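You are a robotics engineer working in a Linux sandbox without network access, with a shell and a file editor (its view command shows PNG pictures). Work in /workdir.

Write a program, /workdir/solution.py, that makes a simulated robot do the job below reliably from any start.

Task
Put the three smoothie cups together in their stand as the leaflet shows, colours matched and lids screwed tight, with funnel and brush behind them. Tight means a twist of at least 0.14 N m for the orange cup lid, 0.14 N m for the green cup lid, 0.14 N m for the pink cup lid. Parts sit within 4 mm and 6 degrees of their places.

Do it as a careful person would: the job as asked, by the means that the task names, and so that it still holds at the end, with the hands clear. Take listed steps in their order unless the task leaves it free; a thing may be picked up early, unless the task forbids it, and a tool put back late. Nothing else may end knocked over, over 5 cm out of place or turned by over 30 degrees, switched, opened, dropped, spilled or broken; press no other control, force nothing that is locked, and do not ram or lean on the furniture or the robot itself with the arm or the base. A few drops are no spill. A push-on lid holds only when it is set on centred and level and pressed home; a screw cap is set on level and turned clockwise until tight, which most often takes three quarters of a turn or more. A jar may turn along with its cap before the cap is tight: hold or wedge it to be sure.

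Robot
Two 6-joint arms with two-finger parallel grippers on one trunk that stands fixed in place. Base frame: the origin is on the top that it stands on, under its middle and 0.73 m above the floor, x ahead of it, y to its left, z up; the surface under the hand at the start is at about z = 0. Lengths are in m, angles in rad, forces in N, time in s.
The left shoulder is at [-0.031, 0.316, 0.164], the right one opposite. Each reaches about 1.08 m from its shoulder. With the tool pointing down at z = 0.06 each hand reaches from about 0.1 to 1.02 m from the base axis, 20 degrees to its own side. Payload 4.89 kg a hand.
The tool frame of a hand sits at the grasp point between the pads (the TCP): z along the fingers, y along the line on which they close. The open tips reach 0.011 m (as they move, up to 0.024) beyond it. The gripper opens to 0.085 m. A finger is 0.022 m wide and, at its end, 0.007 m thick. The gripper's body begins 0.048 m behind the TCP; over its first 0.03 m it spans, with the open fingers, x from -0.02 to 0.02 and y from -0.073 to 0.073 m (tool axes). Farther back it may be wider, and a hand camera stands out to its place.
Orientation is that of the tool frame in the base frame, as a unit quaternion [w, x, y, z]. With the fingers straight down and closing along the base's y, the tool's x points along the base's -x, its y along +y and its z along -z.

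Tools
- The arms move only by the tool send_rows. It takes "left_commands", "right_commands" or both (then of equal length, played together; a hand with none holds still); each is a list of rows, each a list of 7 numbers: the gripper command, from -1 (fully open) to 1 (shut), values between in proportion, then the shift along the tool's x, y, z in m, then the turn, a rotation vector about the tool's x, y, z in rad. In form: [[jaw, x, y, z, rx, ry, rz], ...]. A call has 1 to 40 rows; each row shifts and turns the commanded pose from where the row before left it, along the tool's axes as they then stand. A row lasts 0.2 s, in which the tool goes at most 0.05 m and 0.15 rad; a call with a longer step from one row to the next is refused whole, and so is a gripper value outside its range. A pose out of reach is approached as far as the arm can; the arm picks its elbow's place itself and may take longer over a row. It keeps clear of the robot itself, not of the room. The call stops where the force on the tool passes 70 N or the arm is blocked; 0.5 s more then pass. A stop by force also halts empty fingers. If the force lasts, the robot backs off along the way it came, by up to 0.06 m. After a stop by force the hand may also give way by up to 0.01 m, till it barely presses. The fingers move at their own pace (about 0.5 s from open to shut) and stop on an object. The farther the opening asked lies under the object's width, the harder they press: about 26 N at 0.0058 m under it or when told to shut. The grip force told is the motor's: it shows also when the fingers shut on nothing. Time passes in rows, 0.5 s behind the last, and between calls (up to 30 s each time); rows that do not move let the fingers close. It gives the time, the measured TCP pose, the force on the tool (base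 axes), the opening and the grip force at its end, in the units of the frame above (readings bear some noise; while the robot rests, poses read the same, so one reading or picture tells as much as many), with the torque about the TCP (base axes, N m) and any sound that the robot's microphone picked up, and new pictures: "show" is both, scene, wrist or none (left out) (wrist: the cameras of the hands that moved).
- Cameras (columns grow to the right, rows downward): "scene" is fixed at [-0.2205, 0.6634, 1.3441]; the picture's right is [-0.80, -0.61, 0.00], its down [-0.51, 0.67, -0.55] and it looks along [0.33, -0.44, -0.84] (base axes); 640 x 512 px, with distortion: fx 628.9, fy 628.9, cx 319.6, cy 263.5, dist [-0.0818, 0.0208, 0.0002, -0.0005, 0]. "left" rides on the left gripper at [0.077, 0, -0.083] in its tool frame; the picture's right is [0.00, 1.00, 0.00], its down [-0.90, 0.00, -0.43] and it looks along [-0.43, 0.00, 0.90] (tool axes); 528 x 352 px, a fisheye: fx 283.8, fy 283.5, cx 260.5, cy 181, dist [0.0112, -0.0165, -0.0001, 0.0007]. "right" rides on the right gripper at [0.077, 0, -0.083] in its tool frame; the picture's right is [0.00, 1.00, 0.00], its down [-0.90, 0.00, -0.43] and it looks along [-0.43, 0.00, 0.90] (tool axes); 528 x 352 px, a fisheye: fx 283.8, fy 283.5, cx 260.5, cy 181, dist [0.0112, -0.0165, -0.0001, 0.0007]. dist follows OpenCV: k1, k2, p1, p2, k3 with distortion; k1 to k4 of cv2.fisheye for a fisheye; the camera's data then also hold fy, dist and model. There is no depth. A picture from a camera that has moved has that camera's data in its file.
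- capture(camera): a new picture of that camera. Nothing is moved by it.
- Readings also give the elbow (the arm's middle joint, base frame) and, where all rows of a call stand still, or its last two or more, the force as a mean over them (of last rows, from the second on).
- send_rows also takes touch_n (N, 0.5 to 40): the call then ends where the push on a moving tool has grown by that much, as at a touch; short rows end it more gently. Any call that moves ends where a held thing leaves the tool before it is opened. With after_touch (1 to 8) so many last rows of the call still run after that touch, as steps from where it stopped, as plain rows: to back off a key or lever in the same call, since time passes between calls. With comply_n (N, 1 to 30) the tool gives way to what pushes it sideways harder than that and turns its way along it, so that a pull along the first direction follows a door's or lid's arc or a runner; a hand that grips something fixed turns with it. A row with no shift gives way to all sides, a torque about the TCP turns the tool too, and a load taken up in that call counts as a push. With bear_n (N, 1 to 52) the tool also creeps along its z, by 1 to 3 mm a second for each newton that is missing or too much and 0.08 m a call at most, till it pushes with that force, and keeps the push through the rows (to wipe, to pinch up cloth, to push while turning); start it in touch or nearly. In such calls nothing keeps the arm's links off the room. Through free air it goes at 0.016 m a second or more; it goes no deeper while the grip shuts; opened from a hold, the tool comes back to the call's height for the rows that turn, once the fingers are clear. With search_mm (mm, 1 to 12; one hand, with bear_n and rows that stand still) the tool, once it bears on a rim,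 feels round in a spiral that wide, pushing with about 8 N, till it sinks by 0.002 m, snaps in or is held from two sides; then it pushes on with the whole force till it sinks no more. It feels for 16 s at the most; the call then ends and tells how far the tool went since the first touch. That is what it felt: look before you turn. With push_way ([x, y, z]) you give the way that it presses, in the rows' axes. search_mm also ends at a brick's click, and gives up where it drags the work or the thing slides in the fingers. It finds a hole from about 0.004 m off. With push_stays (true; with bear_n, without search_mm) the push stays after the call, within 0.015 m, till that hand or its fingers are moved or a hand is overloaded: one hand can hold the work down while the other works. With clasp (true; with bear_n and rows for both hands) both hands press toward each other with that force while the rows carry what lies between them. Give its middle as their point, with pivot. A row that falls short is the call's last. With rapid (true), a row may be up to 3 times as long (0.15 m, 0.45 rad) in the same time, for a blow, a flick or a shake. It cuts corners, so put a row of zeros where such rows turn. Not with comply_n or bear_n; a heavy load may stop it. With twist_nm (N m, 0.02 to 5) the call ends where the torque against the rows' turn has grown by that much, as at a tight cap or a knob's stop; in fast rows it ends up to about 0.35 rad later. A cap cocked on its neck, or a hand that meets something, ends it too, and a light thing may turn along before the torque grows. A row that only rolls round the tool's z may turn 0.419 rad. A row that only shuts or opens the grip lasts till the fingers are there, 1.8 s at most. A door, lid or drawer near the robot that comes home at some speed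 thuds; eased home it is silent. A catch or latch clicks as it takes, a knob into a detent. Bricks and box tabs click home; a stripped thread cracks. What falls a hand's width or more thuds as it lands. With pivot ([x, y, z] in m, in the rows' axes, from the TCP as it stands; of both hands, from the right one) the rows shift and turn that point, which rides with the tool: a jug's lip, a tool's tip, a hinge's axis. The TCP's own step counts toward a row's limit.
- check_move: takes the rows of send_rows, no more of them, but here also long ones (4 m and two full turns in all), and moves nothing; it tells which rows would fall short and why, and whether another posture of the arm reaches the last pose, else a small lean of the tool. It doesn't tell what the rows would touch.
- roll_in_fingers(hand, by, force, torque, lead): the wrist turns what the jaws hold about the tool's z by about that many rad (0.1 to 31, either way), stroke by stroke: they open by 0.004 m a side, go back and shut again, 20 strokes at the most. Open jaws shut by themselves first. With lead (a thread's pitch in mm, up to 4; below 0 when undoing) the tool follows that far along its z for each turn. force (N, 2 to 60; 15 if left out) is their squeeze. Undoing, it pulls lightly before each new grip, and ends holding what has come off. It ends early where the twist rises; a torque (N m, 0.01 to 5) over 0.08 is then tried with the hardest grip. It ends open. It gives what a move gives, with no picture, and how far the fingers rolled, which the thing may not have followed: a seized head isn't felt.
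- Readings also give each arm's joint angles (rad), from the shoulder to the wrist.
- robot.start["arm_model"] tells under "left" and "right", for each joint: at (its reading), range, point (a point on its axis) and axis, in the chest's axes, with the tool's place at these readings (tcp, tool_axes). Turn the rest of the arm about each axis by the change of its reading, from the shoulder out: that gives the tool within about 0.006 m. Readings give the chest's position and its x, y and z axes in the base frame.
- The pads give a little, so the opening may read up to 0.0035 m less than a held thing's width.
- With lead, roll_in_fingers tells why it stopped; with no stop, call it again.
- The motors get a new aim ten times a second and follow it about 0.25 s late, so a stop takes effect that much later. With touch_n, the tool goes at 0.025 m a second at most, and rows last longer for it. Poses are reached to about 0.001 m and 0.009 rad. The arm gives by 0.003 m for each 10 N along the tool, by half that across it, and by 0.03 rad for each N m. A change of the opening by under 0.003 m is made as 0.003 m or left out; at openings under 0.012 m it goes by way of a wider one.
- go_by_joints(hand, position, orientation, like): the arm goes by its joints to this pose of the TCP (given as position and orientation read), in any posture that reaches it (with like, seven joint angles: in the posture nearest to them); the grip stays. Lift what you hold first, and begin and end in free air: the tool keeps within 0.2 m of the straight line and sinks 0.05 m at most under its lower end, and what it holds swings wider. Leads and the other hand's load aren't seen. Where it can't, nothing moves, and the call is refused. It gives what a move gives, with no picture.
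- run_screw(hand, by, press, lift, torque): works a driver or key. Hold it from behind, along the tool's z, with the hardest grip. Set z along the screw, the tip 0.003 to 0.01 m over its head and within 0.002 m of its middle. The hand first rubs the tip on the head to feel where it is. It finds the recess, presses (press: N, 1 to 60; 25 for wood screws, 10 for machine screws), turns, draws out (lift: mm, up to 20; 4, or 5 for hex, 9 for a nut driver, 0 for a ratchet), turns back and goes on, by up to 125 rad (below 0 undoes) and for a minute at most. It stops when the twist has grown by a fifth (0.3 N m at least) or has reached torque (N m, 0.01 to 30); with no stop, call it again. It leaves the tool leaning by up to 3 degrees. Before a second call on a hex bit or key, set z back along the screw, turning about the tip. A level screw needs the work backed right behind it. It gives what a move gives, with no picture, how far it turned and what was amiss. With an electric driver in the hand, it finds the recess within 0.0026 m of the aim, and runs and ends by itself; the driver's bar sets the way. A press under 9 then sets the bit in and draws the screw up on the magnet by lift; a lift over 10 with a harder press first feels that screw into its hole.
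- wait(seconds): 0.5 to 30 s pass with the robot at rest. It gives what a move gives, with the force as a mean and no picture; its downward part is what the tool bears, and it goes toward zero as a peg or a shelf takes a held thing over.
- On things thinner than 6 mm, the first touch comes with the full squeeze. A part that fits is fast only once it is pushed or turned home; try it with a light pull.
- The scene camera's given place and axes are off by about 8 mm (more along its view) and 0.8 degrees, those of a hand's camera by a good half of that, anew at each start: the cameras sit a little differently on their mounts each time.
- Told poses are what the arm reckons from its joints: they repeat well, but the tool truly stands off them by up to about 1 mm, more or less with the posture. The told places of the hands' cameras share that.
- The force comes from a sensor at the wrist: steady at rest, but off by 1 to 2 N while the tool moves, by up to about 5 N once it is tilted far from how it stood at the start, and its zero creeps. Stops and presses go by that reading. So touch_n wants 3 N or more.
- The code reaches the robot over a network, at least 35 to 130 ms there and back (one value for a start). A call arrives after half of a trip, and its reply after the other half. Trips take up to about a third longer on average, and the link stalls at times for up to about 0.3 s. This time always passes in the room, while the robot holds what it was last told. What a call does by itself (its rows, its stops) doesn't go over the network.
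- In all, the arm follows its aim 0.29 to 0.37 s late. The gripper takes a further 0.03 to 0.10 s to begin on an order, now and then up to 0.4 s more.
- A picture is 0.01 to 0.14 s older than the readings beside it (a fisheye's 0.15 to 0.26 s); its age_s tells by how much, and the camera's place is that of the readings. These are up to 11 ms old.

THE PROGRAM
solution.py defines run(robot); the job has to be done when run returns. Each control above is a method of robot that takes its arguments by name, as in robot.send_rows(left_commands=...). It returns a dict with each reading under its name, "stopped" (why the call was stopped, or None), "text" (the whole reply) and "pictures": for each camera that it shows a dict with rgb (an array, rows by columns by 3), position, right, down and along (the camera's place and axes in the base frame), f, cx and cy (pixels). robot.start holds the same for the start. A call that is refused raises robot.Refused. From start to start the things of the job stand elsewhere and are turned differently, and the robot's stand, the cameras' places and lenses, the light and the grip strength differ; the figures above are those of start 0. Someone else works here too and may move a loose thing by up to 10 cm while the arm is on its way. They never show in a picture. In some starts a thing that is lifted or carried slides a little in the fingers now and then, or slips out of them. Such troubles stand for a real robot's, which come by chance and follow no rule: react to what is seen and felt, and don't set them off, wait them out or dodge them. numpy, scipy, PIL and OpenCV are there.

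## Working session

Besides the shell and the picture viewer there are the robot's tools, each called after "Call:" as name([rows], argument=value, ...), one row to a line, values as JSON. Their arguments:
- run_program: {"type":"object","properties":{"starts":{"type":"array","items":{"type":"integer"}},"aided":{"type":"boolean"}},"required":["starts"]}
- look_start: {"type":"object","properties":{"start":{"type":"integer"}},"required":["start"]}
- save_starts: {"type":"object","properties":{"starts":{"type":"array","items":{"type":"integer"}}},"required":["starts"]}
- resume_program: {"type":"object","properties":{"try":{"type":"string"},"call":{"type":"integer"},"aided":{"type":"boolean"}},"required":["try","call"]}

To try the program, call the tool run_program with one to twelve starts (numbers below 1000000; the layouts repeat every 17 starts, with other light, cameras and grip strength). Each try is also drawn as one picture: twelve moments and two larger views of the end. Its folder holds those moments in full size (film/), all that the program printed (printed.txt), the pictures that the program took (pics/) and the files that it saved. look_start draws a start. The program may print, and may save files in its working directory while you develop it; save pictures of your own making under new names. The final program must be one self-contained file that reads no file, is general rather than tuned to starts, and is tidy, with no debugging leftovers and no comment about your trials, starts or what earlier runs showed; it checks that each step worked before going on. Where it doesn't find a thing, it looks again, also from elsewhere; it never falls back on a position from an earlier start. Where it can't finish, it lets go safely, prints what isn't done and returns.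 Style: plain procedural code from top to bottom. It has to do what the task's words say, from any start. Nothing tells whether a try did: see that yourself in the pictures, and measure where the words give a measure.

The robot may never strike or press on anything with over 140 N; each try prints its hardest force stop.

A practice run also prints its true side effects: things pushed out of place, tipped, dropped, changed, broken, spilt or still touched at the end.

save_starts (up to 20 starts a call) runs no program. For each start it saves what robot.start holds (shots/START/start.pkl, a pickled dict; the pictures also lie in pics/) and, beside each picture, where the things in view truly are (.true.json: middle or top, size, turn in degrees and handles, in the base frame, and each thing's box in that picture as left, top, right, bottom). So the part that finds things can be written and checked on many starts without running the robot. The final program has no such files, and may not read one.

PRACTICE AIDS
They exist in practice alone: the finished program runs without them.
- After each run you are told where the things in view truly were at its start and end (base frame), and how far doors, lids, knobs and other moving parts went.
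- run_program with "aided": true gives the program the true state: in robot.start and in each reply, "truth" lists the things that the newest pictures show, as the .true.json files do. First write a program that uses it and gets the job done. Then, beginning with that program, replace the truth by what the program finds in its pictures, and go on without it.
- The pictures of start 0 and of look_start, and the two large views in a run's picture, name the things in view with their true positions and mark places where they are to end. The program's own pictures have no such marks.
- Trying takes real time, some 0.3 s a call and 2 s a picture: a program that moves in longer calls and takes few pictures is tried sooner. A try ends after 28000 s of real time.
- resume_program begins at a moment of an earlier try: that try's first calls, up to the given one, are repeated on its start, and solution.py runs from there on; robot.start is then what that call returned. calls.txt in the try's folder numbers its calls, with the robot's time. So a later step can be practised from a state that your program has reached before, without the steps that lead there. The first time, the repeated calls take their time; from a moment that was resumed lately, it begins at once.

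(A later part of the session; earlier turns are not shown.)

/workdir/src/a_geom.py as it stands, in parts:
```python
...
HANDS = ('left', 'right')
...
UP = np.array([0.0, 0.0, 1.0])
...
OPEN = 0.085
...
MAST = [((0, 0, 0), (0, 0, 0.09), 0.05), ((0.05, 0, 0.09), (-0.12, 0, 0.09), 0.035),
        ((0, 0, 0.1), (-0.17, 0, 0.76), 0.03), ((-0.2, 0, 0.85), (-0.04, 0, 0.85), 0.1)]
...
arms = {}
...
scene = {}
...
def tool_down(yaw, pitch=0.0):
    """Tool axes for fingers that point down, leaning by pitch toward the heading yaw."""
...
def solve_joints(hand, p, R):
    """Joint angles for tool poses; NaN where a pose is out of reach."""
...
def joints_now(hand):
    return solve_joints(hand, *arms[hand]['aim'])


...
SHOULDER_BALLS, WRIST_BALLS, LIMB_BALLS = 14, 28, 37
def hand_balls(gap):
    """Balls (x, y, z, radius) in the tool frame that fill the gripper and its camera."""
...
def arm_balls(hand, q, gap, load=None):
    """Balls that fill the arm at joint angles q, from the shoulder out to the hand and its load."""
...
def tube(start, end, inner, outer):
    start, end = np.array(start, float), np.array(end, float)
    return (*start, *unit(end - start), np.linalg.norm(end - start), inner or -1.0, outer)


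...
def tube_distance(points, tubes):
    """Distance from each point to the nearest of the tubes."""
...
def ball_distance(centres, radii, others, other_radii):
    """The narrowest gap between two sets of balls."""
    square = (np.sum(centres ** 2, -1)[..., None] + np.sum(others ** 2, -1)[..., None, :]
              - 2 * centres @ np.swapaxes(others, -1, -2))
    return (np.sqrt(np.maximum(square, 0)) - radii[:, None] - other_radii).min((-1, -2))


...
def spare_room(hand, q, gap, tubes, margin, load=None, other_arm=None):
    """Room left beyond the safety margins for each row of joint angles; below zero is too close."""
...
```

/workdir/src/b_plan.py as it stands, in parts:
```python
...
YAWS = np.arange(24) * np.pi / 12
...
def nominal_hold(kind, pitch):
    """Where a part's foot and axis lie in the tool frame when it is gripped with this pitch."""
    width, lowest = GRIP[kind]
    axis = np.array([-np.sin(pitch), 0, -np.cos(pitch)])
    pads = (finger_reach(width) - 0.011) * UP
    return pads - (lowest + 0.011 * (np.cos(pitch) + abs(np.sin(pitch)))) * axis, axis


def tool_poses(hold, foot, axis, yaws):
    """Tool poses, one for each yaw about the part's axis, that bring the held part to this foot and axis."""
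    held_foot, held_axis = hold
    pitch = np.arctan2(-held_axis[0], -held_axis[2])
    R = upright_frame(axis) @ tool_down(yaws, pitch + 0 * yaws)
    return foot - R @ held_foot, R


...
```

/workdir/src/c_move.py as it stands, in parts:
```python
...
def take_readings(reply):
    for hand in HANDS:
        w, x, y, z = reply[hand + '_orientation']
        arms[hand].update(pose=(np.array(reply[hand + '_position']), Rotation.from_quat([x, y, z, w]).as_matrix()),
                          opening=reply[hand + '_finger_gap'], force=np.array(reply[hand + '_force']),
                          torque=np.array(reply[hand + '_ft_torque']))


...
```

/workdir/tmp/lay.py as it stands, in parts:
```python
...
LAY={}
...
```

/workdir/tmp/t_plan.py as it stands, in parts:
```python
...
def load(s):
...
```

```bash
cd /workdir; grep -n "" runs/012_start10/calls.txt | sed -n 85,112p; cat tmp/fake.py; cat tmp/lay.py; cat vis0.py
```

```text
85:85 233.6 s send_rows
86:86 234.5 s send_rows
87:87 236.0 s send_rows
88:88 238.1 s send_rows
89:89 239.5 s send_rows
90:90 241.2 s send_rows
91:91 243.2 s send_rows
92:92 244.1 s send_rows
93:93 245.6 s send_rows
94:94 247.6 s send_rows
95:95 249.1 s send_rows
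96:96 250.8 s send_rows
97:97 252.8 s send_rows
98:98 253.6 s send_rows
99:99 255.1 s send_rows
100:100 257.0 s send_rows
101:101 258.5 s send_rows
102:102 260.1 s send_rows
103:103 262.1 s send_rows
104:104 263.0 s send_rows
105:105 264.5 s send_rows
106:106 266.6 s send_rows
107:107 268.0 s send_rows
108:108 269.7 s send_rows
109:109 275.0 s send_rows
110:110 275.9 s send_rows
111:111 277.4 s send_rows
112:112 279.3 s send_rows
import sys,time,pickle,io,contextlib; sys.path.insert(0,'/workdir/tmp')
src=''.join(open('/workdir/src/'+f).read() for f in ('a_geom.py','b_plan.py','c_move.py','dev_aided.py'))
from lay import LAY
import copy
def one(s):
    G={}; exec(src,G); np=G['np']; Rotation=G['Rotation']
    class Robot:
        def __init__(S):
            S.start=pickle.load(open(f'/workdir/shots/{s}/start.pkl','rb')); S.T=copy.deepcopy(list(LAY[s].values())); S.P={}; S.gap={}; S.held={}; S.rows=0; S.calls=0; S.pics=0
            for h in ('left','right'):
                w,x,y,z=S.start[h+'_orientation']; S.P[h]=(np.array(S.start[h+'_position']),Rotation.from_quat([x,y,z,w]).as_matrix()); S.gap[h]=0.085; S.held[h]=None
            S.F=0
        def reply(S,stop=None,pic=None):
            r={'stopped':stop,'text':'','clock':S.rows*0.2+S.calls*0.6,'truth':S.T,'pictures':{}}; S.calls+=1
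            if pic: r['pictures'][pic]={'rgb':np.zeros((2,2,3),np.uint8)}; S.pics+=1
            for h in S.P:
                x,y,z,w=Rotation.from_matrix(S.P[h][1]).as_quat(); r.update({h+'_position':S.P[h][0],h+'_orientation':[w,x,y,z],h+'_finger_gap':S.gap[h],h+'_force':[0,0,40 if S.held[h] and S.held[h][2] and S.P[h][0][2]<0.16 else 0],h+'_ft_torque':[0,0,0]})
            return r
        def wait(S,seconds): return S.reply()
        def capture(S,camera): return S.reply(pic=camera)
        def send_rows(S,show=None,touch_n=None,twist_nm=None,**k):
            h='left' if 'left_commands' in k else 'right'; rows=k[h+'_commands']; assert len(rows)<=40
            for r in rows:
                assert np.linalg.norm(r[1:4])<=0.05 and np.linalg.norm(r[4:])<=0.1501,r
                p,R=S.P[h]; S.P[h]=(p+R@r[1:4],R@Rotation.from_rotvec(r[4:]).as_matrix()); S.rows+=1
            if touch_n: S.P[h]=(S.P[h][0]+[0,0,0.006],S.P[h][1])
            p,R=S.P[h]; g=0.085*(1-rows[-1][0])/2
            if g==0 and S.held[h] is None:
                t=min([t for t in S.T if 'tray' not in t['name'] and 'stand' not in t['name']],key=lambda t:np.linalg.norm(np.array([*t['centre'][:2],t['foot_top_z'][1]-(0.07 if 'brush' in t['name'] else 0)])-p))
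                kind=[c for c in ('grid','lid','funnel','brush','straw','cup') if c in t['name']][0]
                S.held[h]=(t,R.T@(np.array(t['centre'])-p),t['foot_top_z'][0]>0.1 and kind=='lid'); S.gap[h]=G['GRIP'][kind][0]
            if S.held[h] and not S.held[h][2]:
                t,c,_=S.held[h]; c=p+R@c; dz=c[2]-t['centre'][2]; t['centre']=list(c); t['foot_top_z']=[z+dz for z in t['foot_top_z']]
            if g>0: S.held[h]=None; S.gap[h]=g
            return S.reply('touch' if touch_n or twist_nm else None,h if show else None)
    robot=Robot(); out=io.StringIO(); t0=time.time()
    with contextlib.redirect_stdout(out):
        try: G['job'](robot)
        except StopIteration: print('ABORT')
    L=out.getvalue().split('\n')
    print(s,'%.0fs'%(time.time()-t0),'rows',robot.rows,'calls',robot.calls,'pics',robot.pics,[l for l in L if any(w in l for w in ('None','False','ABORT','STAGE','no ','MISS')) and not l.startswith('  ')])
    return L
if __name__=='__main__':
    for s in map(int,sys.argv[1:]):
        L=one(s)
    if len(sys.argv)==2: print('\n'.join(l for l in L if not l.startswith('  ')))
import json,glob,pickle,numpy as np
LAY={}
for s in range(17):
    T={}
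    for f in glob.glob(f'/workdir/shots/{s}/pics/*.true.json'):
        j=json.load(open(f))
        for t in (j if isinstance(j,list) else j.get('things',j)):
            k=t['name']
            if k=='mixing grid': k+=' %.2f %.2f'%tuple(t['centre'][:2])
            T[k]=t
    LAY[s]=T
if __name__=='__main__':
    print(json.dumps(list(LAY[0].values())[0]))
    for s,T in LAY.items():
        print(s,'; '.join('%s (%.3f,%.3f)'%(k.replace('smoothie ','').replace(' cup lid',' lid')[:12],*t['centre'][:2]) for k,t in sorted(T.items()) if 'tray' not in k))
import numpy as np, cv2, pickle
from scipy.spatial.transform import Rotation as Rot
from scipy.optimize import least_squares
from scipy.ndimage import map_coordinates
def cam_of(pic,d=np.zeros(6)):
    A=np.column_stack([pic['right'],pic['down'],pic['along']]); u,_,vt=np.linalg.svd(A); A=u@vt
    return np.array(pic['position'])+A@d[:3], A@Rot.from_rotvec(d[3:6]).as_matrix()
def proj(pic,P,d=np.zeros(6)):
    c,A=cam_of(pic,d); q=(P-c)@A
    r=np.hypot(q[...,0],q[...,1])+1e-12; th=np.arctan2(r,q[...,2]); k=pic['dist']
    td=th*(1+k[0]*th**2+k[1]*th**4+k[2]*th**6+k[3]*th**8)
    return np.stack([pic['f']*td*q[...,0]/r+pic['cx'],pic['fy']*td*q[...,1]/r+pic['cy']],-1)
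def ray(pic,uv,d=np.zeros(6)):
    c,A=cam_of(pic,d); uv=np.asarray(uv,float)
    x=(uv[...,0]-pic['cx'])/pic['f']; y=(uv[...,1]-pic['cy'])/pic['fy']; td=np.hypot(x,y)+1e-12; th=td.copy(); k=pic['dist']
    for _ in range(8): th=td/(1+k[0]*th**2+k[1]*th**4+k[2]*th**6+k[3]*th**8)
    return c,np.stack([np.sin(th)*x/td,np.sin(th)*y/td,np.cos(th)],-1)@A.T
def onplane(pic,uv,z,d=np.zeros(6)):
    c,v=ray(pic,uv,d); return c+v*((z-c[2])/v[...,2])[...,None]
def circ(x,y,z,r,n=72):
    a=np.linspace(0,2*np.pi,n,endpoint=False); return np.stack([x+r*np.cos(a),y+r*np.sin(a),z+0*a],-1)
def rect(pic,x,y,z,half,res,d=np.zeros(6)):
    g=np.arange(-half,half,res); X,Y=np.meshgrid(x-g,y-g,indexing='ij')
    uv=proj(pic,np.stack([X,Y,z+0*X],-1),d).astype(np.float32)
    return cv2.remap(pic['rgb'],uv[...,0],uv[...,1],cv2.INTER_CUBIC)
def save(fn,rgb): cv2.imwrite(fn,np.ascontiguousarray(rgb[...,::-1]))
def grid(ims,cols):
    h=max(i.shape[0] for i in ims); w=max(i.shape[1] for i in ims); rows=(len(ims)+cols-1)//cols
    M=np.zeros((rows*h,cols*w,3),np.uint8)
    for k,i in enumerate(ims): M[k//cols*h:k//cols*h+i.shape[0],k%cols*w:k%cols*w+i.shape[1]]=i
    return M
def feat(pic):
    if 'F' not in pic:
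        f=cv2.GaussianBlur(pic['rgb'].astype(np.float32),(0,0),0.6)
        pic['F']=f
    return pic['F']
def edges(pic,P,Pn,T,d,span,pol=0):
    """P points, Pn outward displaced, T tangent displaced"""
    uv=proj(pic,P,d); t=proj(pic,T,d)-uv; t/=np.linalg.norm(t,axis=1)[:,None]+1e-12
    n=np.stack([t[:,1],-t[:,0]],1); n*=np.sign(np.sum(n*(proj(pic,Pn,d)-uv),1))[:,None]
    s=np.arange(-span-1,span+1.01,0.25)
    q=uv[:,None]+s[None,:,None]*n[:,None]
    F=feat(pic); prof=0
    for o in (-1,0,1):
        qq=(q+o*t[:,None]).astype(np.float32)
        prof=prof+cv2.remap(F,qq[...,0],qq[...,1],cv2.INTER_CUBIC)/3
    g=prof[:,4:]-prof[:,:-4]; s=s[2:-2]
    if pol==0: g=np.linalg.norm(g,axis=2)/1.73
    else: g=pol*g.mean(2)
    k=np.argmax(g[:,1:-1],1)+1; i=np.arange(len(k))
    a,b,c=g[i,k-1],g[i,k],g[i,k+1]
    ok=(b>a)&(b>=c)&(b>3)&(uv[:,0]>span+2)&(uv[:,0]<526-span)&(uv[:,1]>span+2)&(uv[:,1]<350-span)
    off=s[k]+0.25*0.5*(a-c)/np.minimum(a-2*b+c,-1e-6)
    return uv+off[:,None]*n,n,ok,b
def draw(pic,circles,d,scale=3):
    im=cv2.resize(pic['rgb'],None,fx=scale,fy=scale,interpolation=cv2.INTER_CUBIC)
    for c in circles:
        for u,v in proj(pic,circ(*c,n=48),d):
            cv2.circle(im,(int(round(((u+.5)*scale-.5)*16)),int(round(((v+.5)*scale-.5)*16))),12,(255,255,0),-1,cv2.LINE_AA,4)
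    return im
def bundle(views,model,x0,spans,ncam,prior=None,verbose=True):
    """views: (pic,camindex); model(x)-> list of (x,y,z,r,pol,n); params = x + 6*ncam"""
    p=np.array(x0,float)
    nx=len(p)-6*ncam
    for span in spans:
        obs=[]
        cs=model(p[:nx])
        for pic,ci in views:
            d=p[nx+6*ci:nx+6*ci+6]; o=[]
            for (x,y,z,r,pol,n) in cs:
                P=circ(x,y,z,r,n); T=P+np.cross([0,0,1],P-[x,y,z])*0.01
                o.append(edges(pic,P,circ(x,y,z,r*1.01,n),T,d,span,pol))
            obs.append([np.concatenate(a) for a in zip(*o)])
        def res(p):
            P=np.concatenate([circ(*c[:4],c[5]) for c in model(p[:nx])]); out=[]
            for (pic,ci),(uv,n,ok,b) in zip(views,obs):
                out.append(np.sum((proj(pic,P[ok],p[nx+6*ci:nx+6*ci+6])-uv[ok])*n[ok],1))
            if prior: out.append(prior(p))
            return np.concatenate(out)
        r=least_squares(res,p,loss='cauchy',f_scale=max(0.3,span*0.2),x_scale=0.001,max_nfev=15); p=r.x
        if verbose: print(span,len(r.fun),np.median(abs(r.fun)).round(3))
    return p
MOUNT=np.array([[0,-0.9028,-0.43],[1,0,0],[0,-0.43,0.9028]]); u_,_,v_=np.linalg.svd(MOUNT); MOUNT=u_@v_
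def tcp_pic(l):
    pic=dict(l['pic']); c,A=cam_of(pic); pic['position']=l['p']+A@MOUNT.T@[0.077,0,-0.083]; pic['Rt']=A@MOUNT.T; return pic
def stand_model(p):
    x,y,a=p[:3]
    ex=np.array([np.cos(a),np.sin(a)]); ey=np.array([-np.sin(a),np.cos(a)])
    w=lambda u,v:tuple(np.array([x,y])+u*ey+v*ex)
    cs=[]
    for u in (-.09,0,.09):
        cs+=[(*w(u,-.017),.041,.038,-1,60),(*w(u,-.017),.041,.0302,1,48),(*w(u,-.065),.0154,.0072,0,24)]
    return cs+[(*w(.045,.053),.042,.0131,-1,24),(*w(-.045,.053),.051,.014,-1,24),(*w(-.045,.053),.051,.0064,1,16)]
```

View /workdir/runs/012_start10/film.png

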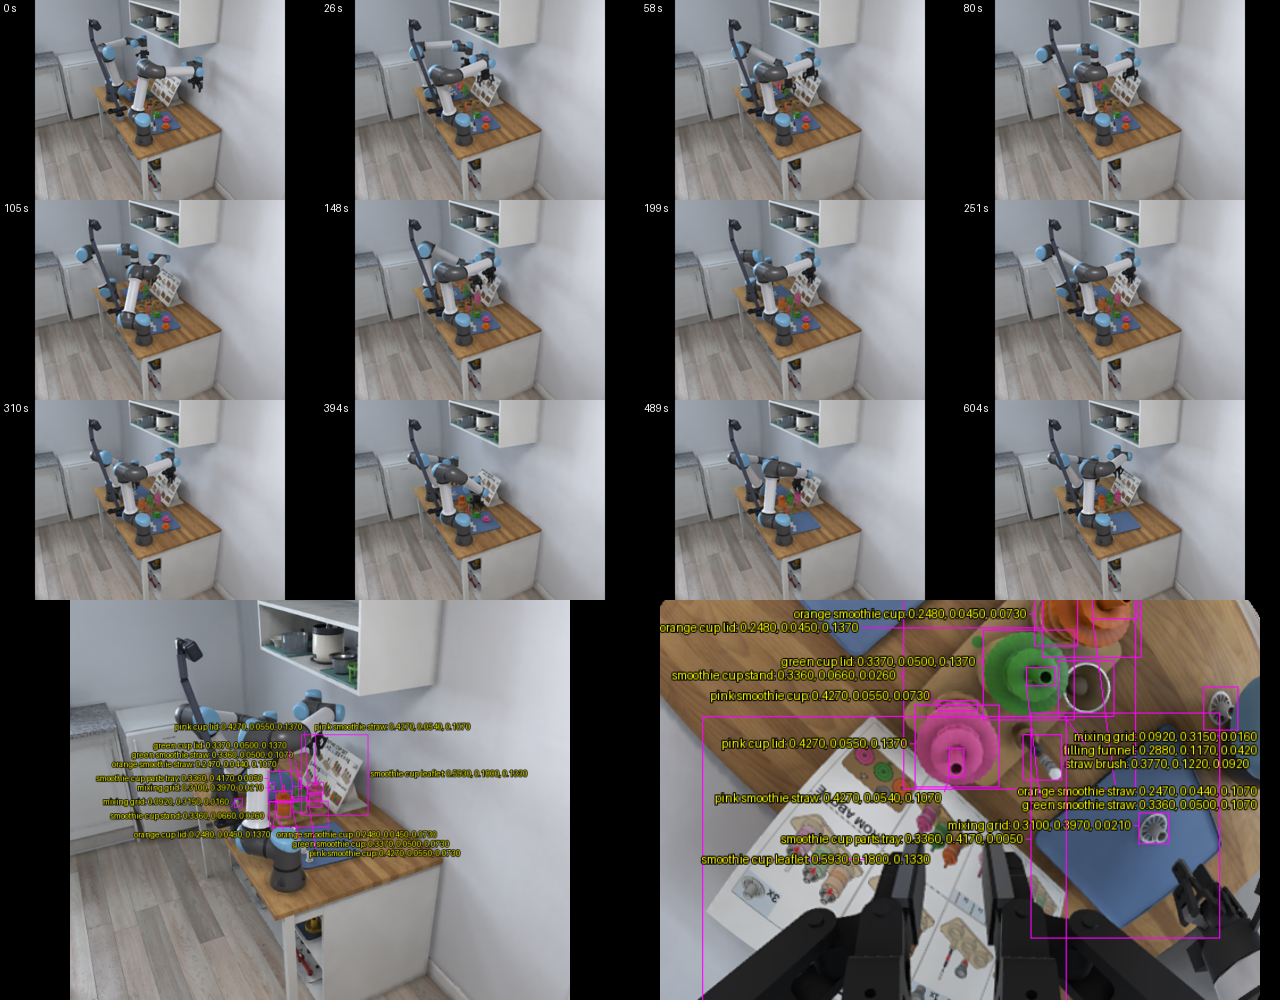

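```bash
cd /workdir; grep -n "" runs/012_start10/calls.txt | sed -n 76,84p; cp solution.py tmp/sol_aided012.py
cat src/a_geom.py src/b_plan.py src/c_move.py > solution.py; cat >> solution.py <<'E'
def run(robot):
    for hand,m in (('left',1),('right',-1)): arms[hand]={'base':np.array([0.06,m*0.42,0.164]),'gap':0.044,'least_pan':-3.2}
    take_readings(robot.start)
    for hand in HANDS: arms[hand]['aim']=arms[hand]['pose']
    scene.update(holders=[],floor=0,leaflet=(0.49,0.18,0.22))
    print(robot.start['text'][:1500])
    hand='left'; print('q',joints_now(hand))
    foot=np.array([0.092,0.315,0])
    for pitch in (0.45,0.6,0.75,0.9,-0.6,-0.75):
      for yaw in YAWS:
        hold=nominal_hold('grid',pitch); p,R=tool_poses(hold,foot,UP,yaw); q=solve_joints(hand,p,R)
        room=spare_room(hand,q[None],0.044,[],0.001)[0]
        if room<-0.004: continue
        p0,R0=arms[hand]['aim']; rows=[]
        for p1,R1 in ((p0+0.05*UP,R0),(p+0.1*UP,R),(p,R)):
            rows.append([0,*(R0.T@(p1-p0)),*Rotation.from_matrix(R0.T@R1).as_rotvec()]); p0,R0=p1,R1
        r=robot.check_move(left_commands=np.array(rows).tolist())
        print(pitch,round(yaw,2),q.round(2),round(room,4),r['text'][:330], list(r.keys()) if pitch==0.6 else '')
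E
```

```text
76:76 212.9 s send_rows
77:77 214.1 s send_rows
78:78 215.8 s send_rows
79:79 224.9 s send_rows
80:80 225.8 s send_rows
81:81 226.6 s send_rows
82:82 228.5 s send_rows
83:83 230.0 s send_rows
84:84 231.7 s send_rows
```

Call:
resume_program(try="012_start10", call=80)

```text
start 10: the program ran to its end; ended at 227 s after 13 calls; force stops 0; side effects: none; picture: runs/013_start10/film.png
truly, at the start (base frame, m): smoothie cup stand middle [0.335, 0.066, 0.026], turned 3.0 degrees; orange smoothie cup middle [0.411, 0.415, 0.063], turned -91.0 degrees; mixing grid middle [0.313, 0.527, 0.021], turned -91.0 degrees; orange smoothie straw middle [0.22, -0.124, 0.091], turned -95.0 degrees; green smoothie cup middle [0.409, 0.315, 0.063], turned -91.0 degrees; mixing grid middle [0.092, 0.315, 0.016], turned 179.0 degrees; green smoothie straw middle [0.207, -0.264, 0.091], turned -95.0 degrees; pink smoothie cup middle [0.413, 0.515, 0.063], turned -91.0 degrees; mixing grid middle [0.31, 0.397, 0.021], turned -91.0 degrees; pink smoothie straw middle [0.213, -0.194, 0.091], turned -95.0 degrees; filling funnel middle [0.254, 0.318, 0.032], turned -91.0 degrees; straw brush middle [0.2, -0.333, 0.082], turned -95.0 degrees; orange cup lid middle [0.305, -0.343, 0.024], turned -95.0 degrees; green cup lid middle [0.324, -0.134, 0.024], turned -95.0 degrees; pink cup lid middle [0.364, -0.243, 0.024], turned -95.0 degrees; smoothie cup parts tray middle [0.336, 0.417, 0.005], turned -91.0 degrees
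truly, at the end (base frame, m): smoothie cup stand middle [0.335, 0.066, 0.026], turned 3.0 degrees; orange smoothie cup middle [0.247, 0.045, 0.073], turned -151.0 degrees; mixing grid middle [0.247, 0.045, 0.123], turned 179.0 degrees; orange smoothie straw middle [0.22, -0.124, 0.091], turned -95.0 degrees; green smoothie cup middle [0.336, 0.05, 0.073], turned -122.0 degrees; mixing grid middle [0.092, 0.315, 0.016], turned 179.0 degrees; green smoothie straw middle [0.207, -0.264, 0.091], turned -95.0 degrees; pink smoothie cup middle [0.427, 0.054, 0.073], turned 134.0 degrees; mixing grid middle [0.31, 0.397, 0.021], turned -91.0 degrees; pink smoothie straw middle [0.213, -0.194, 0.091], turned -95.0 degrees; filling funnel middle [0.288, 0.117, 0.042], turned -75.0 degrees; straw brush middle [0.377, 0.121, 0.092], turned -51.0 degrees; orange cup lid middle [0.305, -0.343, 0.024], turned -95.0 degrees; green cup lid middle [0.324, -0.134, 0.024], turned -95.0 degrees; pink cup lid middle [0.364, -0.243, 0.024], turned -95.0 degrees; smoothie cup parts tray middle [0.336, 0.417, 0.005], turned -91.0 degrees
d; no clear posture reaches the last pose from here) 
0.75 1.57 [ 0.96 -0.19  2.65  1.81  1.97  2.67] 0.0055 left hand would fall short: row 3 (row 3: the arm would meet the robot's body; short by 0.05 m and 0.0 rad; no clear posture reaches the last pose from here; it does with the tool turned by [0.0, -0.192, -0.175] rad about the base axes) 
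0.75 1.83 [ 0.8  -0.18  2.63  1.77  1.91  2.76] 0.0123 left hand would fall short: row 3 (row 3: the arm would meet the robot's body; short by 0.049 m and 0.0 rad; no clear posture reaches the last pose from here; it does with the tool turned by [0.052, -0.192, -0.175] rad about the base axes) 
0.75 2.09 [ 0.64 -0.19  2.63  1.73  1.84  2.84] 0.0072 left hand would fall short: row 2, 3 (row 2: the arm would meet the robot's body; short by 0.001 m and 0.07 rad; no clear posture reaches the last pose from here) 
0.9 1.31 [ 1.17 -0.04  2.61  1.79  2.07  2.69] -0.0002 left hand would fall short: row 3 (row 3: the arm would meet the robot's body; short by 0.056 m and 0.0 rad; no clear posture reaches the last pose from here) 
0.9 1.57 [ 1.01 -0.02  2.58  1.74  2.    2.77] 0.0058 left hand would fall short: row 3 (row 3: the arm would meet the robot's body; short by 0.048 m and 0.0 rad; no clear posture reaches the last pose from here; it does with the tool turned by [0.0, -0.157, -0.209] rad about the base axes) 
0.9 1.83 [ 0.85 -0.01  2.56  1.71  1.93  2.84] 0.0126 left hand would fall short: row 3 (row 3: the arm would meet the robot's body; short by 0.048 m and 0.0 rad; no clear posture reaches the last pose from here; it does with the tool turned by [0.035, -0.157, -0.209] rad about the base axes) 
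-0.75 4.45 [ 1.11 -0.21  2.68  1.86  2.04 -0.58] -0.0005 left hand would fall short: row 2, 3 (row 2: joint 6 at its end (1 is at the shoulder); short by 0.007 m and 2.409 rad; no clear posture reaches the last pose from here) 
-0.75 4.71 [ 0.96 -0.19  2.65  1.81  1.97 -0.47] 0.0028 left hand would fall short: row 2, 3 (row 2: joint 6 at its end (1 is at the shoulder); short by 0.006 m and 2.618 rad; no clear posture reaches the last pose from here; it does with the tool turned by [0.0, 0.192, 0.175] rad about the base axes) 
-0.75 4.97 [ 0.8  -0.18  2.63  1.77  1.91 -0.38] -0.0037 left hand would fall short: row 2, 3 (row 2: the arm would meet the robot's body; short by 0.002 m and 2.496 rad; no clear posture reaches the last pose from here; it does with the tool turned by [0.052, -0.192, -0.175] rad about the base axes)
```

```bash
cd /workdir; cat src/a_geom.py src/b_plan.py src/c_move.py > solution.py; cat >> solution.py <<'E'
import pickle,re
def run(robot):
    for hand,m in (('left',1),('right',-1)): arms[hand]={'base':np.array([0.06,m*0.42,0.164]),'gap':0.044,'least_pan':-3.2}
    take_readings(robot.start)
    for hand in HANDS: arms[hand]['aim']=arms[hand]['pose']
    scene.update(holders=[],floor=-0.1,leaflet=(0.49,0.18,0.22))
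    hand='left'; out=[]; rng=np.random.default_rng(1); n=0
    while n<500:
        foot=np.array([rng.uniform(0.04,0.22),rng.uniform(0.2,0.40),0.02])
        if np.linalg.norm(foot[:2]-[0.06,0.42])<0.095: continue
        pitch=rng.choice([0,0.15,0.3,0.45,0.6,0.75,0.9,1.05]); yaw=rng.uniform(0.5,3.2)
        R=tool_down(yaw,pitch); q=solve_joints(hand,foot+np.array([[0,0,0],[0,0,0.14]]),np.array([R,R]))
        if not np.isfinite(q).all() or (np.abs(q[:,5])>3.05).any() or q[:,2].max()>2.85: continue
        if spare_room(hand,q[1:],0.044,[],0.001)[0]<-0.02: continue
        n+=1
        p0,R0=arms[hand]['aim']; rows=[]
        for p1,R1 in ((p0+[0.04,-0.04,0.09],R0),(foot+0.14*UP,R),(foot,R)):
            rows.append([0,*(R0.T@(p1-p0)),*Rotation.from_matrix(R0.T@R1).as_rotvec()]); p0,R0=p1,R1
        r=robot.check_move(left_commands=np.array(rows).tolist())
        out.append((foot,pitch,yaw,r['text']))
    pickle.dump(out,open('chk.pkl','wb')); print(r); print(arms['right']['pose'])
E
```

```text
(no output)
```

Call:
resume_program(try="012_start10", call=80)

```text
start 10: the program ran to its end; ended at 259 s after 500 calls; force stops 0; side effects: none; picture: runs/014_start10/film.png
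truly, at the start (base frame, m): smoothie cup stand middle [0.335, 0.066, 0.026], turned 3.0 degrees; orange smoothie cup middle [0.411, 0.415, 0.063], turned -91.0 degrees; mixing grid middle [0.313, 0.527, 0.021], turned -91.0 degrees; orange smoothie straw middle [0.22, -0.124, 0.091], turned -95.0 degrees; green smoothie cup middle [0.409, 0.315, 0.063], turned -91.0 degrees; mixing grid middle [0.092, 0.315, 0.016], turned 179.0 degrees; green smoothie straw middle [0.207, -0.264, 0.091], turned -95.0 degrees; pink smoothie cup middle [0.413, 0.515, 0.063], turned -91.0 degrees; mixing grid middle [0.31, 0.397, 0.021], turned -91.0 degrees; pink smoothie straw middle [0.213, -0.194, 0.091], turned -95.0 degrees; filling funnel middle [0.254, 0.318, 0.032], turned -91.0 degrees; straw brush middle [0.2, -0.333, 0.082], turned -95.0 degrees; orange cup lid middle [0.305, -0.343, 0.024], turned -95.0 degrees; green cup lid middle [0.324, -0.134, 0.024], turned -95.0 degrees; pink cup lid middle [0.364, -0.243, 0.024], turned -95.0 degrees; smoothie cup parts tray middle [0.336, 0.417, 0.005], turned -91.0 degrees
truly, at the end (base frame, m): smoothie cup stand middle [0.335, 0.066, 0.026], turned 3.0 degrees; orange smoothie cup middle [0.247, 0.045, 0.073], turned -151.0 degrees; mixing grid middle [0.247, 0.045, 0.123], turned 179.0 degrees; orange smoothie straw middle [0.22, -0.124, 0.091], turned -95.0 degrees; green smoothie cup middle [0.336, 0.05, 0.073], turned -122.0 degrees; mixing grid middle [0.092, 0.315, 0.016], turned 179.0 degrees; green smoothie straw middle [0.207, -0.264, 0.091], turned -95.0 degrees; pink smoothie cup middle [0.427, 0.054, 0.073], turned 134.0 degrees; mixing grid middle [0.31, 0.397, 0.021], turned -91.0 degrees; pink smoothie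 straw middle [0.213, -0.194, 0.091], turned -95.0 degrees; filling funnel middle [0.288, 0.117, 0.042], turned -75.0 degrees; straw brush middle [0.377, 0.121, 0.092], turned -51.0 degrees; orange cup lid middle [0.305, -0.343, 0.024], turned -95.0 degrees; green cup lid middle [0.324, -0.134, 0.024], turned -95.0 degrees; pink cup lid middle [0.364, -0.243, 0.024], turned -95.0 degrees; smoothie cup parts tray middle [0.336, 0.417, 0.005], turned -91.0 degrees
{'stopped': None, 'text': "left hand would fall short: row 3 (row 3: the arm would meet the robot's body; short by 0.023 m and 0.0 rad; no clear posture reaches the last pose from here; it does with the tool turned by [-0.157, -0.192, -0.07] rad about the base axes)", 'left hand would fall short': "row 3 (row 3: the arm would meet the robot's body; short by 0.023 m and 0.0 rad; no clear posture reaches the last pose from here; it does with the tool turned by [-0.157, -0.192, -0.07] rad about the base axes)", 'pictures': {}}
(array([ 0.4488, -0.1586,  0.3518]), array([[-0.96187744, -0.27347154,  0.00225793],
       [-0.27347555,  0.96187744, -0.00170546],
       [-0.00170546, -0.00225793, -0.999996  ]]))
```

```bash
cd /workdir; cat > tmp/chk.py <<'E'
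import pickle,re,numpy as np
exec(open('src/a_geom.py').read())
for hand,m in (('left',1),('right',-1)): arms[hand]={'base':np.array([0.06,m*0.42,0.164]),'gap':0.044,'least_pan':-3.2}
D=pickle.load(open('runs/014_start10/chk.pkl','rb'))
import collections
print(collections.Counter(re.sub(r'[\d.]+ (m|rad)','',t.split(';')[0])[:90] for *_,t in D))
rows=[]
for foot,pitch,yaw,t in D:
    m=re.match(r"left hand would fall short: row 3 \(row 3: the arm would meet the robot's body; short by ([\d.]+) m",t)
    if 'short' in t and not m: continue
    s=float(m.group(1)) if m else 0
    R=tool_down(yaw,pitch); q=solve_joints('left',foot+s*UP,R)
    c,r=arm_balls('left',q,0.044)
    col=tube_distance(c[WRIST_BALLS:],[tube([0.06,0.42,0],[0.06,0.42,0.224],0,0.066)])-r[WRIST_BALLS:]
    sh=np.linalg.norm(c[WRIST_BALLS:,None]-c[None,:SHOULDER_BALLS],axis=2)-r[WRIST_BALLS:,None]-r[None,:SHOULDER_BALLS]
    ms=tube_distance(c,[tube(a,b,0,r) for a,b,r in MAST])-r
    i,j=np.unravel_index(sh.argmin(),sh.shape)
    rows.append((s,col.min(),col.argmin()+WRIST_BALLS,sh.min(),i+WRIST_BALLS,j,ms.min(),ms.argmin(),pitch,yaw,*foot[:2],q[2]))
rows=np.array(rows); np.set_printoptions(precision=3,suppress=True,linewidth=170)
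bad=rows[rows[:,0]>0]; ok=rows[rows[:,0]==0]
print(len(bad),len(ok)); print(bad[::max(1,len(bad)//45)])
print('ok lowest col'); print(ok[np.argsort(ok[:,1])[:8]]); print('ok lowest sh'); print(ok[np.argsort(ok[:,3])[:8]]);print('ok lowest mast'); print(ok[np.argsort(ok[:,6])[:5]])
E
python tmp/chk.py
```

```text
Counter({'every row is in reach': 351, "left hand would fall short: row 3 (row 3: the arm would meet the robot's body": 117, "left hand would fall short: row 2, 3 (row 2: the arm would meet the robot's body": 24, 'left hand would fall short: row 2, 3 (row 2: joint 6 at its end (1 is at the shoulder)': 8})
117 351
[[ 0.074  0.025 62.     0.049 70.     0.     0.178  3.     1.05   1.802  0.185  0.393  2.587]
 [ 0.047  0.021 28.     0.033 32.     5.     0.107 35.     0.6    0.516  0.164  0.236  2.772]
 [ 0.028  0.027 28.     0.036 70.     1.     0.18   3.     0.45   1.66   0.157  0.321  2.768]
 [ 0.012  0.023 28.     0.036 32.     5.     0.168  3.     0.3    2.079  0.21   0.33   2.771]
 [ 0.013  0.023 28.     0.034 32.     5.     0.179  3.     0.6    1.465  0.214  0.338  2.771]
 [ 0.01   0.021 28.     0.033 32.     5.     0.159 37.     0.45   1.215  0.201  0.284  2.773]
 [ 0.109  0.055 39.     0.024 70.     2.     0.133 37.     0.3    1.139  0.079  0.27   2.596]
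 [ 0.026  0.025 28.     0.035 32.     5.     0.145 37.     0.15   1.295  0.18   0.249  2.771]
 [ 0.031  0.029 28.     0.037 32.     5.     0.168 37.     0.15   1.497  0.183  0.264  2.768]
 [ 0.029  0.021 28.     0.035 32.     5.     0.168  3.     0.6    1.813  0.208  0.39   2.775]
 [ 0.032  0.024 28.     0.035 32.     5.     0.12  35.     0.45   0.613  0.073  0.258  2.773]
 [ 0.016  0.023 28.     0.034 32.     5.     0.171  3.     0.15   1.75   0.199  0.267  2.773]
 [ 0.004  0.021 28.     0.034 32.     5.     0.171  3.     0.15   2.139  0.196  0.261  2.773]
 [ 0.079  0.023 59.     0.054 68.     0.     0.064 35.     1.05   1.36   0.123  0.312  2.496]
 [ 0.037  0.03  28.     0.031 70.     1.     0.169  3.     0.45   1.998  0.194  0.377  2.766]
 [ 0.063  0.037 44.     0.05  68.     1.     0.169 17.     0.75   2.999  0.182  0.391  2.546]
 [ 0.076  0.027 59.     0.029 69.     1.     0.168  3.     0.6    2.226  0.163  0.357  2.61 ]
 [ 0.018  0.024 28.     0.036 32.     5.     0.11  37.     0.3    1.366  0.119  0.26   2.772]
 [ 0.077  0.026 59.     0.051 59.     0.     0.18   3.     1.05   2.118  0.157  0.344  2.449]
 [ 0.073  0.032 59.     0.06  69.     0.     0.116 35.     1.05   1.444  0.163  0.333  2.54 ]
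 [ 0.069  0.025 59.     0.06  68.     0.     0.173  3.     1.05   2.134  0.174  0.369  2.482]
 [ 0.14   0.018 62.     0.036 68.     0.     0.13  35.     1.05   0.525  0.06   0.3    2.469]
 [ 0.125  0.018 68.     0.028 70.     0.     0.111 35.     0.9    0.614  0.118  0.303  2.615]
 [ 0.028  0.026 28.     0.035 32.     5.     0.149 70.     0.     1.921  0.154  0.208  2.77 ]
 [ 0.066  0.034 59.     0.063 62.     0.     0.181  3.     0.9    2.073  0.158  0.334  2.497]
 [ 0.038  0.033 28.     0.038 32.     5.     0.13  37.     0.     0.626  0.148  0.216  2.765]
 [ 0.013  0.022 28.     0.032 32.     5.     0.101 37.     0.45   0.679  0.166  0.226  2.773]
 [ 0.079  0.06  39.     0.026 70.     2.     0.136 37.     0.3    1.381  0.112  0.272  2.658]
 [ 0.032  0.033 28.     0.039 32.     5.     0.111 37.     0.15   1.483  0.114  0.241  2.767]
 [ 0.026  0.023 28.     0.035 32.     5.     0.111 37.     0.45   0.976  0.113  0.27   2.773]
 [ 0.028  0.033 28.     0.04  39.     1.     0.172  3.     0.15   2.716  0.21   0.312  2.765]
 [ 0.019  0.022 28.     0.034 32.     5.     0.137 37.     0.3    1.034  0.196  0.253  2.77 ]
 [ 0.025  0.023 28.     0.034 32.     5.     0.098 37.     0.15   0.738  0.134  0.211  2.772]
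 [ 0.015  0.023 28.     0.035 32.     5.     0.123 37.     0.15   1.581  0.145  0.234  2.772]
 [ 0.028  0.032 28.     0.039 32.     5.     0.105 37.     0.15   1.688  0.092  0.236  2.766]
 [ 0.01   0.024 28.     0.032 32.     5.     0.084 35.     0.6    0.536  0.123  0.23   2.774]
 [ 0.015  0.022 28.     0.034 32.     5.     0.118 37.     0.45   1.04   0.161  0.263  2.771]
 [ 0.028  0.022 28.     0.034 32.     5.     0.114 35.     0.6    0.82   0.166  0.265  2.77 ]
 [ 0.063  0.022 28.     0.034 32.     5.     0.097 35.     1.05   0.853  0.202  0.323  2.777]
 [ 0.022  0.092 59.     0.142 62.     0.    -0.015 35.     1.05   1.26   0.109  0.234  2.354]
 [ 0.029  0.028 28.     0.037 32.     5.     0.106 37.     0.3    1.129  0.105  0.258  2.771]
 [ 0.038  0.022 28.     0.033 32.     5.     0.136 37.     0.45   0.848  0.192  0.262  2.772]
 [ 0.038  0.031 28.     0.038 32.     5.     0.169  3.     0.3    1.597  0.2    0.318  2.767]
 [ 0.012  0.026 28.     0.037 39.     1.     0.165 37.     0.3    2.087  0.115  0.27   2.769]
 [ 0.009  0.026 28.     0.035 39.     1.     0.107 17.     0.3    3.19   0.215  0.369  2.769]
 [ 0.02   0.026 28.     0.036 32.     5.     0.163 37.     0.15   1.932  0.149  0.247  2.771]
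 [ 0.07   0.032 68.     0.05  70.     0.     0.064 35.     1.05   0.805  0.132  0.301  2.634]
 [ 0.058  0.022 28.     0.034 32.     5.     0.117 35.     0.9    0.892  0.211  0.312  2.773]
 [ 0.004  0.023 28.     0.037 32.     5.     0.091 37.     0.3    1.718  0.043  0.255  2.772]
 [ 0.139  0.015 68.     0.03  70.     0.     0.102 35.     0.9    0.879  0.139  0.322  2.576]
 [ 0.063  0.034 59.     0.07  62.     0.     0.128 35.     1.05   1.73   0.14   0.313  2.454]
 [ 0.083  0.023 59.     0.031 70.     0.     0.137 35.     0.75   0.53   0.053  0.296  2.633]
 [ 0.035  0.036 28.     0.039 70.     3.     0.173  3.     0.15   2.363  0.212  0.325  2.767]
 [ 0.02   0.021 28.     0.033 32.     5.     0.092 37.     0.3    0.687  0.136  0.219  2.773]
 [ 0.022  0.026 28.     0.036 32.     5.     0.158 37.     0.15   1.697  0.164  0.251  2.77 ]
 [ 0.038  0.033 28.     0.038 32.     5.     0.117 37.     0.     1.431  0.139  0.213  2.766]
 [ 0.029  0.02  28.     0.034 32.     5.     0.158 37.     0.6    1.138  0.183  0.304  2.774]
 [ 0.029  0.031 28.     0.038 32.     5.     0.168  3.     0.15   2.083  0.196  0.289  2.767]
 [ 0.023  0.023 28.     0.034 32.     5.     0.095 37.     0.3    0.919  0.113  0.24   2.774]]
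ok lowest col
[[ 0.     0.019 28.     0.033 32.     5.     0.175  3.     0.45   1.801  0.178  0.318  2.777]
 [ 0.     0.02  28.     0.032 32.     5.     0.051 37.     0.15   1.056  0.06   0.202  2.775]
 [ 0.     0.02  28.     0.033 32.     5.     0.063 37.     0.15   1.71   0.048  0.21   2.775]
 [ 0.     0.021 28.     0.032 32.     5.     0.075 37.     0.3    0.701  0.072  0.214  2.774]
 [ 0.     0.021 28.     0.034 32.     5.     0.059 37.     0.15   1.623  0.052  0.209  2.773]
 [ 0.     0.021 28.     0.03  32.     5.     0.119 37.     0.15   0.507  0.201  0.201  2.776]
 [ 0.     0.022 28.     0.036 32.     5.     0.114 37.     0.3    1.81   0.094  0.253  2.771]
 [ 0.     0.022 28.     0.035 32.     5.     0.061 37.     0.15   1.749  0.044  0.208  2.77 ]]
ok lowest sh
[[ 0.     0.033 28.     0.029 32.     5.     0.071 35.     0.75   0.572  0.165  0.235  2.778]
 [ 0.     0.021 28.     0.03  32.     5.     0.119 37.     0.15   0.507  0.201  0.201  2.776]
 [ 0.     0.021 28.     0.032 32.     5.     0.075 37.     0.3    0.701  0.072  0.214  2.774]
 [ 0.     0.02  28.     0.032 32.     5.     0.051 37.     0.15   1.056  0.06   0.202  2.775]
 [ 0.     0.023 28.     0.033 32.     5.     0.127 35.     0.6    1.131  0.163  0.286  2.774]
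 [ 0.     0.019 28.     0.033 32.     5.     0.175  3.     0.45   1.801  0.178  0.318  2.777]
 [ 0.     0.02  28.     0.033 32.     5.     0.063 37.     0.15   1.71   0.048  0.21   2.775]
 [ 0.     0.036 28.     0.034 32.     5.     0.094 35.     0.6    0.572  0.194  0.215  2.765]]
ok lowest mast
[[ 0.     0.075 59.     0.14  68.     0.    -0.007 35.     1.05   1.274  0.124  0.255  2.428]
 [ 0.     0.11  59.     0.123 32.     6.    -0.007 35.     0.9    0.937  0.137  0.222  2.511]
 [ 0.     0.102 59.     0.133 32.     7.    -0.005 35.     0.75   1.242  0.075  0.222  2.479]
 [ 0.     0.095 59.     0.15  68.     1.     0.003 35.     0.9    1.363  0.094  0.231  2.413]
 [ 0.     0.038 59.     0.111 68.     0.     0.006 35.     1.05   1.341  0.086  0.286  2.494]]
```

```bash
cd /workdir; cat >> tmp/chk.py <<'E'
print('-----')
P=[]
for foot,pitch,yaw,t in D:
    m=re.match(r"left hand would fall short: row 3 \(row 3: the arm would meet the robot's body; short by ([\d.]+) m",t)
    if 'short' in t and not m: continue
    s=float(m.group(1)) if m else 0
    R=tool_down(yaw,pitch); p=foot+s*UP; q=solve_joints('left',p,R)
    if s>0 and (q[2]>2.755 or s>0.135): continue
    b=hand_balls(OPEN); c=p+b[:,:3]@R.T
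    d=tube_distance(c,[tube([0.06,0.42,0],[0.06,0.42,0.224],0,0.066)])-b[:,3]
    b2=hand_balls(0.044); c2=p+b2[:,:3]@R.T
    d2=tube_distance(c2,[tube([0.06,0.42,0],[0.06,0.42,0.224],0,0.066)])-b2[:,3]
    ca,ra=arm_balls('left',q,OPEN); sh=ball_distance(ca[WRIST_BALLS:],ra[WRIST_BALLS:],ca[:SHOULDER_BALLS],ra[:SHOULDER_BALLS])
    P.append((s,d.min(),d2.min(),sh,np.linalg.norm(p[:2]-[0.06,0.42]),p[2],pitch,yaw,np.arctan2(0.42-p[1],0.06-p[0])))
P=np.array(P); bad=P[P[:,0]>0]; ok=P[P[:,0]==0]
print(bad[np.argsort(bad[:,4])]); print(ok[np.argsort(ok[:,4])][:22])
E
python tmp/chk.py | sed -n '/-----/,$p'
```

```text
-----
[[ 0.076  0.035  0.026  0.032  0.119  0.096  0.75   2.21   2.461]
 [ 0.072  0.022  0.022  0.018  0.12   0.092  0.6    2.252  2.808]
 [ 0.076  0.031  0.027  0.02   0.12   0.096  0.6    2.226  2.594]
 [ 0.076  0.023  0.024  0.018  0.121  0.096  0.6    1.513  2.087]
 [ 0.127  0.023  0.026 -0.001  0.123  0.147  0.45   1.985  2.598]
 [ 0.073  0.035  0.029  0.024  0.123  0.093  0.6    2.252  2.584]
 [ 0.077  0.034  0.026  0.043  0.123  0.097  1.05   2.118  2.475]
 [ 0.083  0.012  0.023  0.02   0.125  0.103  0.75   0.53   1.513]
 [ 0.079  0.02   0.023  0.045  0.125  0.099  1.05   1.36   2.097]
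 [ 0.069  0.027  0.025  0.051  0.126  0.089  1.05   2.134  2.719]
 [ 0.063  0.049  0.037  0.043  0.126  0.083  0.75   2.999  2.911]
 [ 0.115  0.028  0.03   0.002  0.126  0.135  0.45   1.667  2.236]
 [ 0.08   0.019  0.024  0.037  0.127  0.1    0.9    1.401  2.2  ]
 [ 0.072  0.038  0.034  0.029  0.128  0.092  0.6    1.894  2.259]
 [ 0.074  0.012  0.025  0.038  0.128  0.094  1.05   1.802  2.927]
 [ 0.112  0.037  0.036  0.009  0.13   0.132  0.45   1.582  2.019]
 [ 0.125  0.005  0.018  0.019  0.131  0.145  0.9    0.614  2.028]
 [ 0.066  0.041  0.034  0.055  0.131  0.086  0.9    2.073  2.425]
 [ 0.08   0.014  0.027  0.03   0.132  0.1    0.9    0.905  2.149]
 [ 0.063  0.039  0.034  0.061  0.134  0.083  1.05   1.73   2.213]
 [ 0.073  0.022  0.032  0.048  0.135  0.093  1.05   1.444  2.437]
 [ 0.073  0.011  0.024  0.031  0.135  0.093  0.9    0.932  2.321]
 [ 0.069  0.015  0.026  0.042  0.137  0.089  1.05   0.539  1.924]
 [ 0.07   0.02   0.032  0.045  0.139  0.09   1.05   0.805  2.117]
 [ 0.044  0.02   0.031  0.041  0.14   0.064  0.75   1.253  2.508]
 [ 0.039  0.023  0.037  0.064  0.141  0.059  1.05   1.209  2.44 ]
 [ 0.109  0.053  0.055  0.011  0.151  0.129  0.3    1.139  1.699]
 [ 0.134  0.06   0.06   0.022  0.152  0.154  0.3    1.966  2.152]
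 [ 0.079  0.06   0.06   0.022  0.157  0.099  0.3    1.381  1.911]
 [ 0.022  0.092  0.092  0.132  0.192  0.042  1.05   1.26   1.827]]
[[0.    0.05  0.039 0.052 0.126 0.02  0.6   2.024 2.093]
 [0.    0.034 0.029 0.071 0.126 0.02  0.75  2.467 2.888]
 [0.    0.031 0.03  0.067 0.129 0.02  0.75  1.367 1.923]
 [0.    0.051 0.04  0.068 0.129 0.02  0.75  2.324 2.216]
 [0.    0.041 0.036 0.051 0.129 0.02  0.6   1.481 1.818]
 [0.    0.041 0.034 0.093 0.129 0.02  0.9   1.508 1.839]
 [0.    0.045 0.04  0.055 0.133 0.02  0.6   1.891 2.212]
 [0.    0.034 0.032 0.101 0.133 0.02  1.05  2.301 2.882]
 [0.    0.036 0.035 0.073 0.134 0.02  0.75  2.382 2.922]
 [0.    0.044 0.04  0.054 0.135 0.02  0.6   1.125 1.504]
 [0.    0.061 0.048 0.079 0.136 0.02  0.75  2.464 2.512]
 [0.    0.044 0.038 0.105 0.136 0.02  1.05  1.341 1.764]
 [0.    0.055 0.047 0.055 0.137 0.02  0.6   2.644 2.445]
 [0.    0.042 0.04  0.078 0.138 0.02  0.75  1.5   1.988]
 [0.    0.046 0.042 0.082 0.138 0.02  0.75  1.597 2.01 ]
 [0.    0.06  0.049 0.077 0.14  0.02  0.75  3.025 2.883]
 [0.    0.058 0.05  0.065 0.14  0.02  0.6   1.473 1.647]
 [0.    0.025 0.038 0.062 0.14  0.02  0.9   1.55  2.61 ]
 [0.    0.064 0.053 0.063 0.14  0.02  0.6   2.29  2.219]
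 [0.    0.033 0.039 0.086 0.142 0.02  0.9   0.727 1.543]
 [0.    0.058 0.052 0.038 0.142 0.02  0.45  2.479 2.722]
 [0.    0.028 0.04  0.068 0.142 0.02  0.9   1.516 2.541]]
```

```bash
cd /workdir; python - <<'E'
import sys; sys.path.insert(0,'tmp')
from lay import *
for s,T in LAY.items():
    o=[]
    for k,t in T.items():
        c=np.array(t['centre'][:2]); d=min(np.linalg.norm(c-[0.06,0.42]),np.linalg.norm(c-[0.06,-0.42]))
        if d<0.2 and 'tray' not in k: o.append('%s %.3f z%.3f'%(k,d,t['foot_top_z'][0]))
    print(s,len(T),o)
E
python - <<'E'
import pickle,numpy as np
for s in range(1,13):
    L=pickle.load(open(f'/workdir/runs/012_start{s}/log.pkl','rb'))
    G=[(n,t['foot'].round(3).tolist()) for n,t in L[13]['things'].items() if 'grid' in n]
    print(s,G)
E
```

```text
0 16 ['mixing grid 0.15 0.30 0.148 z0.000', 'straw brush 0.165 z0.005']
1 16 ['mixing grid 0.11 0.28 0.145 z0.000', 'filling funnel 0.192 z0.005', 'straw brush 0.157 z0.005']
2 16 ['mixing grid 0.09 0.25 0.169 z0.000', 'green smoothie straw 0.168 z0.005', 'straw brush 0.161 z0.005']
3 16 ['mixing grid 0.09 0.25 0.173 z0.000', 'green smoothie straw 0.167 z0.005', 'pink smoothie straw 0.188 z0.005', 'straw brush 0.173 z0.005']
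4 16 ['mixing grid 0.22 0.53 0.194 z0.005']
5 16 ['mixing grid 0.10 0.26 0.166 z0.000', 'green smoothie straw 0.188 z0.005', 'mixing grid 0.26 0.40 0.197 z0.005', 'filling funnel 0.175 z0.005', 'straw brush 0.141 z0.005']
6 16 ['filling funnel 0.194 z0.005']
7 16 ['mixing grid 0.15 0.51 0.122 z0.000', 'filling funnel 0.190 z0.005']
8 16 ['mixing grid 0.16 0.30 0.155 z0.000', 'straw brush 0.170 z0.005']
9 16 ['mixing grid 0.10 0.54 0.127 z0.000', 'mixing grid 0.26 0.45 0.197 z0.005', 'filling funnel 0.176 z0.005', 'straw brush 0.170 z0.005']
10 16 ['mixing grid 0.09 0.32 0.110 z0.000', 'straw brush 0.165 z0.005']
11 16 ['mixing grid 0.14 0.58 0.185 z0.000']
12 16 ['filling funnel 0.192 z0.005']
13 16 ['mixing grid 0.15 0.27 0.177 z0.000', 'straw brush 0.167 z0.005']
14 16 ['mixing grid 0.10 0.60 0.187 z0.000', 'filling funnel 0.190 z0.005']
15 16 ['mixing grid 0.15 0.52 0.133 z0.000', 'filling funnel 0.190 z0.005']
16 16 ['mixing grid 0.20 0.48 0.153 z0.005', 'mixing grid 0.26 0.40 0.200 z0.005', 'filling funnel 0.198 z0.005', 'straw brush 0.148 z0.005']
1 [('grid 1', [0.255, 0.525, 0.005]), ('grid 2', [0.109, 0.284, 0.0]), ('grid 3', [0.272, 0.406, 0.005])]
2 [('grid 1', [0.305, 0.425, 0.005]), ('grid 2', [0.089, 0.254, 0.0]), ('grid 3', [0.305, 0.295, 0.005])]
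3 [('grid 1', [0.317, 0.401, 0.005]), ('grid 2', [0.094, 0.25, 0.0]), ('grid 3', [0.305, 0.295, 0.005])]
4 [('grid 1', [0.3, 0.652, 0.005]), ('grid 2', [0.222, 0.526, 0.005]), ('grid 3', [0.303, 0.522, 0.005])]
5 [('grid 1', [0.255, 0.525, 0.005]), ('grid 2', [0.098, 0.258, 0.0]), ('grid 3', [0.255, 0.395, 0.005])]
6 [('grid 1', [0.315, 0.628, 0.005]), ('grid 2', [0.249, 0.565, 0.005]), ('grid 3', [0.312, 0.498, 0.005])]
7 [('grid 1', [0.305, 0.625, 0.005]), ('grid 2', [0.148, 0.505, 0.0]), ('grid 3', [0.305, 0.495, 0.005])]
8 [('grid 1', [0.303, 0.529, 0.005]), ('grid 2', [0.161, 0.302, 0.0]), ('grid 3', [0.319, 0.42, 0.005])]
9 [('grid 1', [0.262, 0.548, 0.005]), ('grid 2', [0.1, 0.541, 0.0]), ('grid 3', [0.255, 0.445, 0.005])]
10 [('grid 1', [0.313, 0.527, 0.005]), ('grid 2', [0.092, 0.315, 0.0]), ('grid 3', [0.31, 0.397, 0.005])]
11 [('grid 1', [0.305, 0.625, 0.005]), ('grid 2', [0.145, 0.584, 0.0]), ('grid 3', [0.305, 0.495, 0.005])]
12 [('grid 1', [0.31, 0.636, 0.005]), ('grid 2', [0.244, 0.572, 0.005]), ('grid 3', [0.325, 0.505, 0.005])]
```

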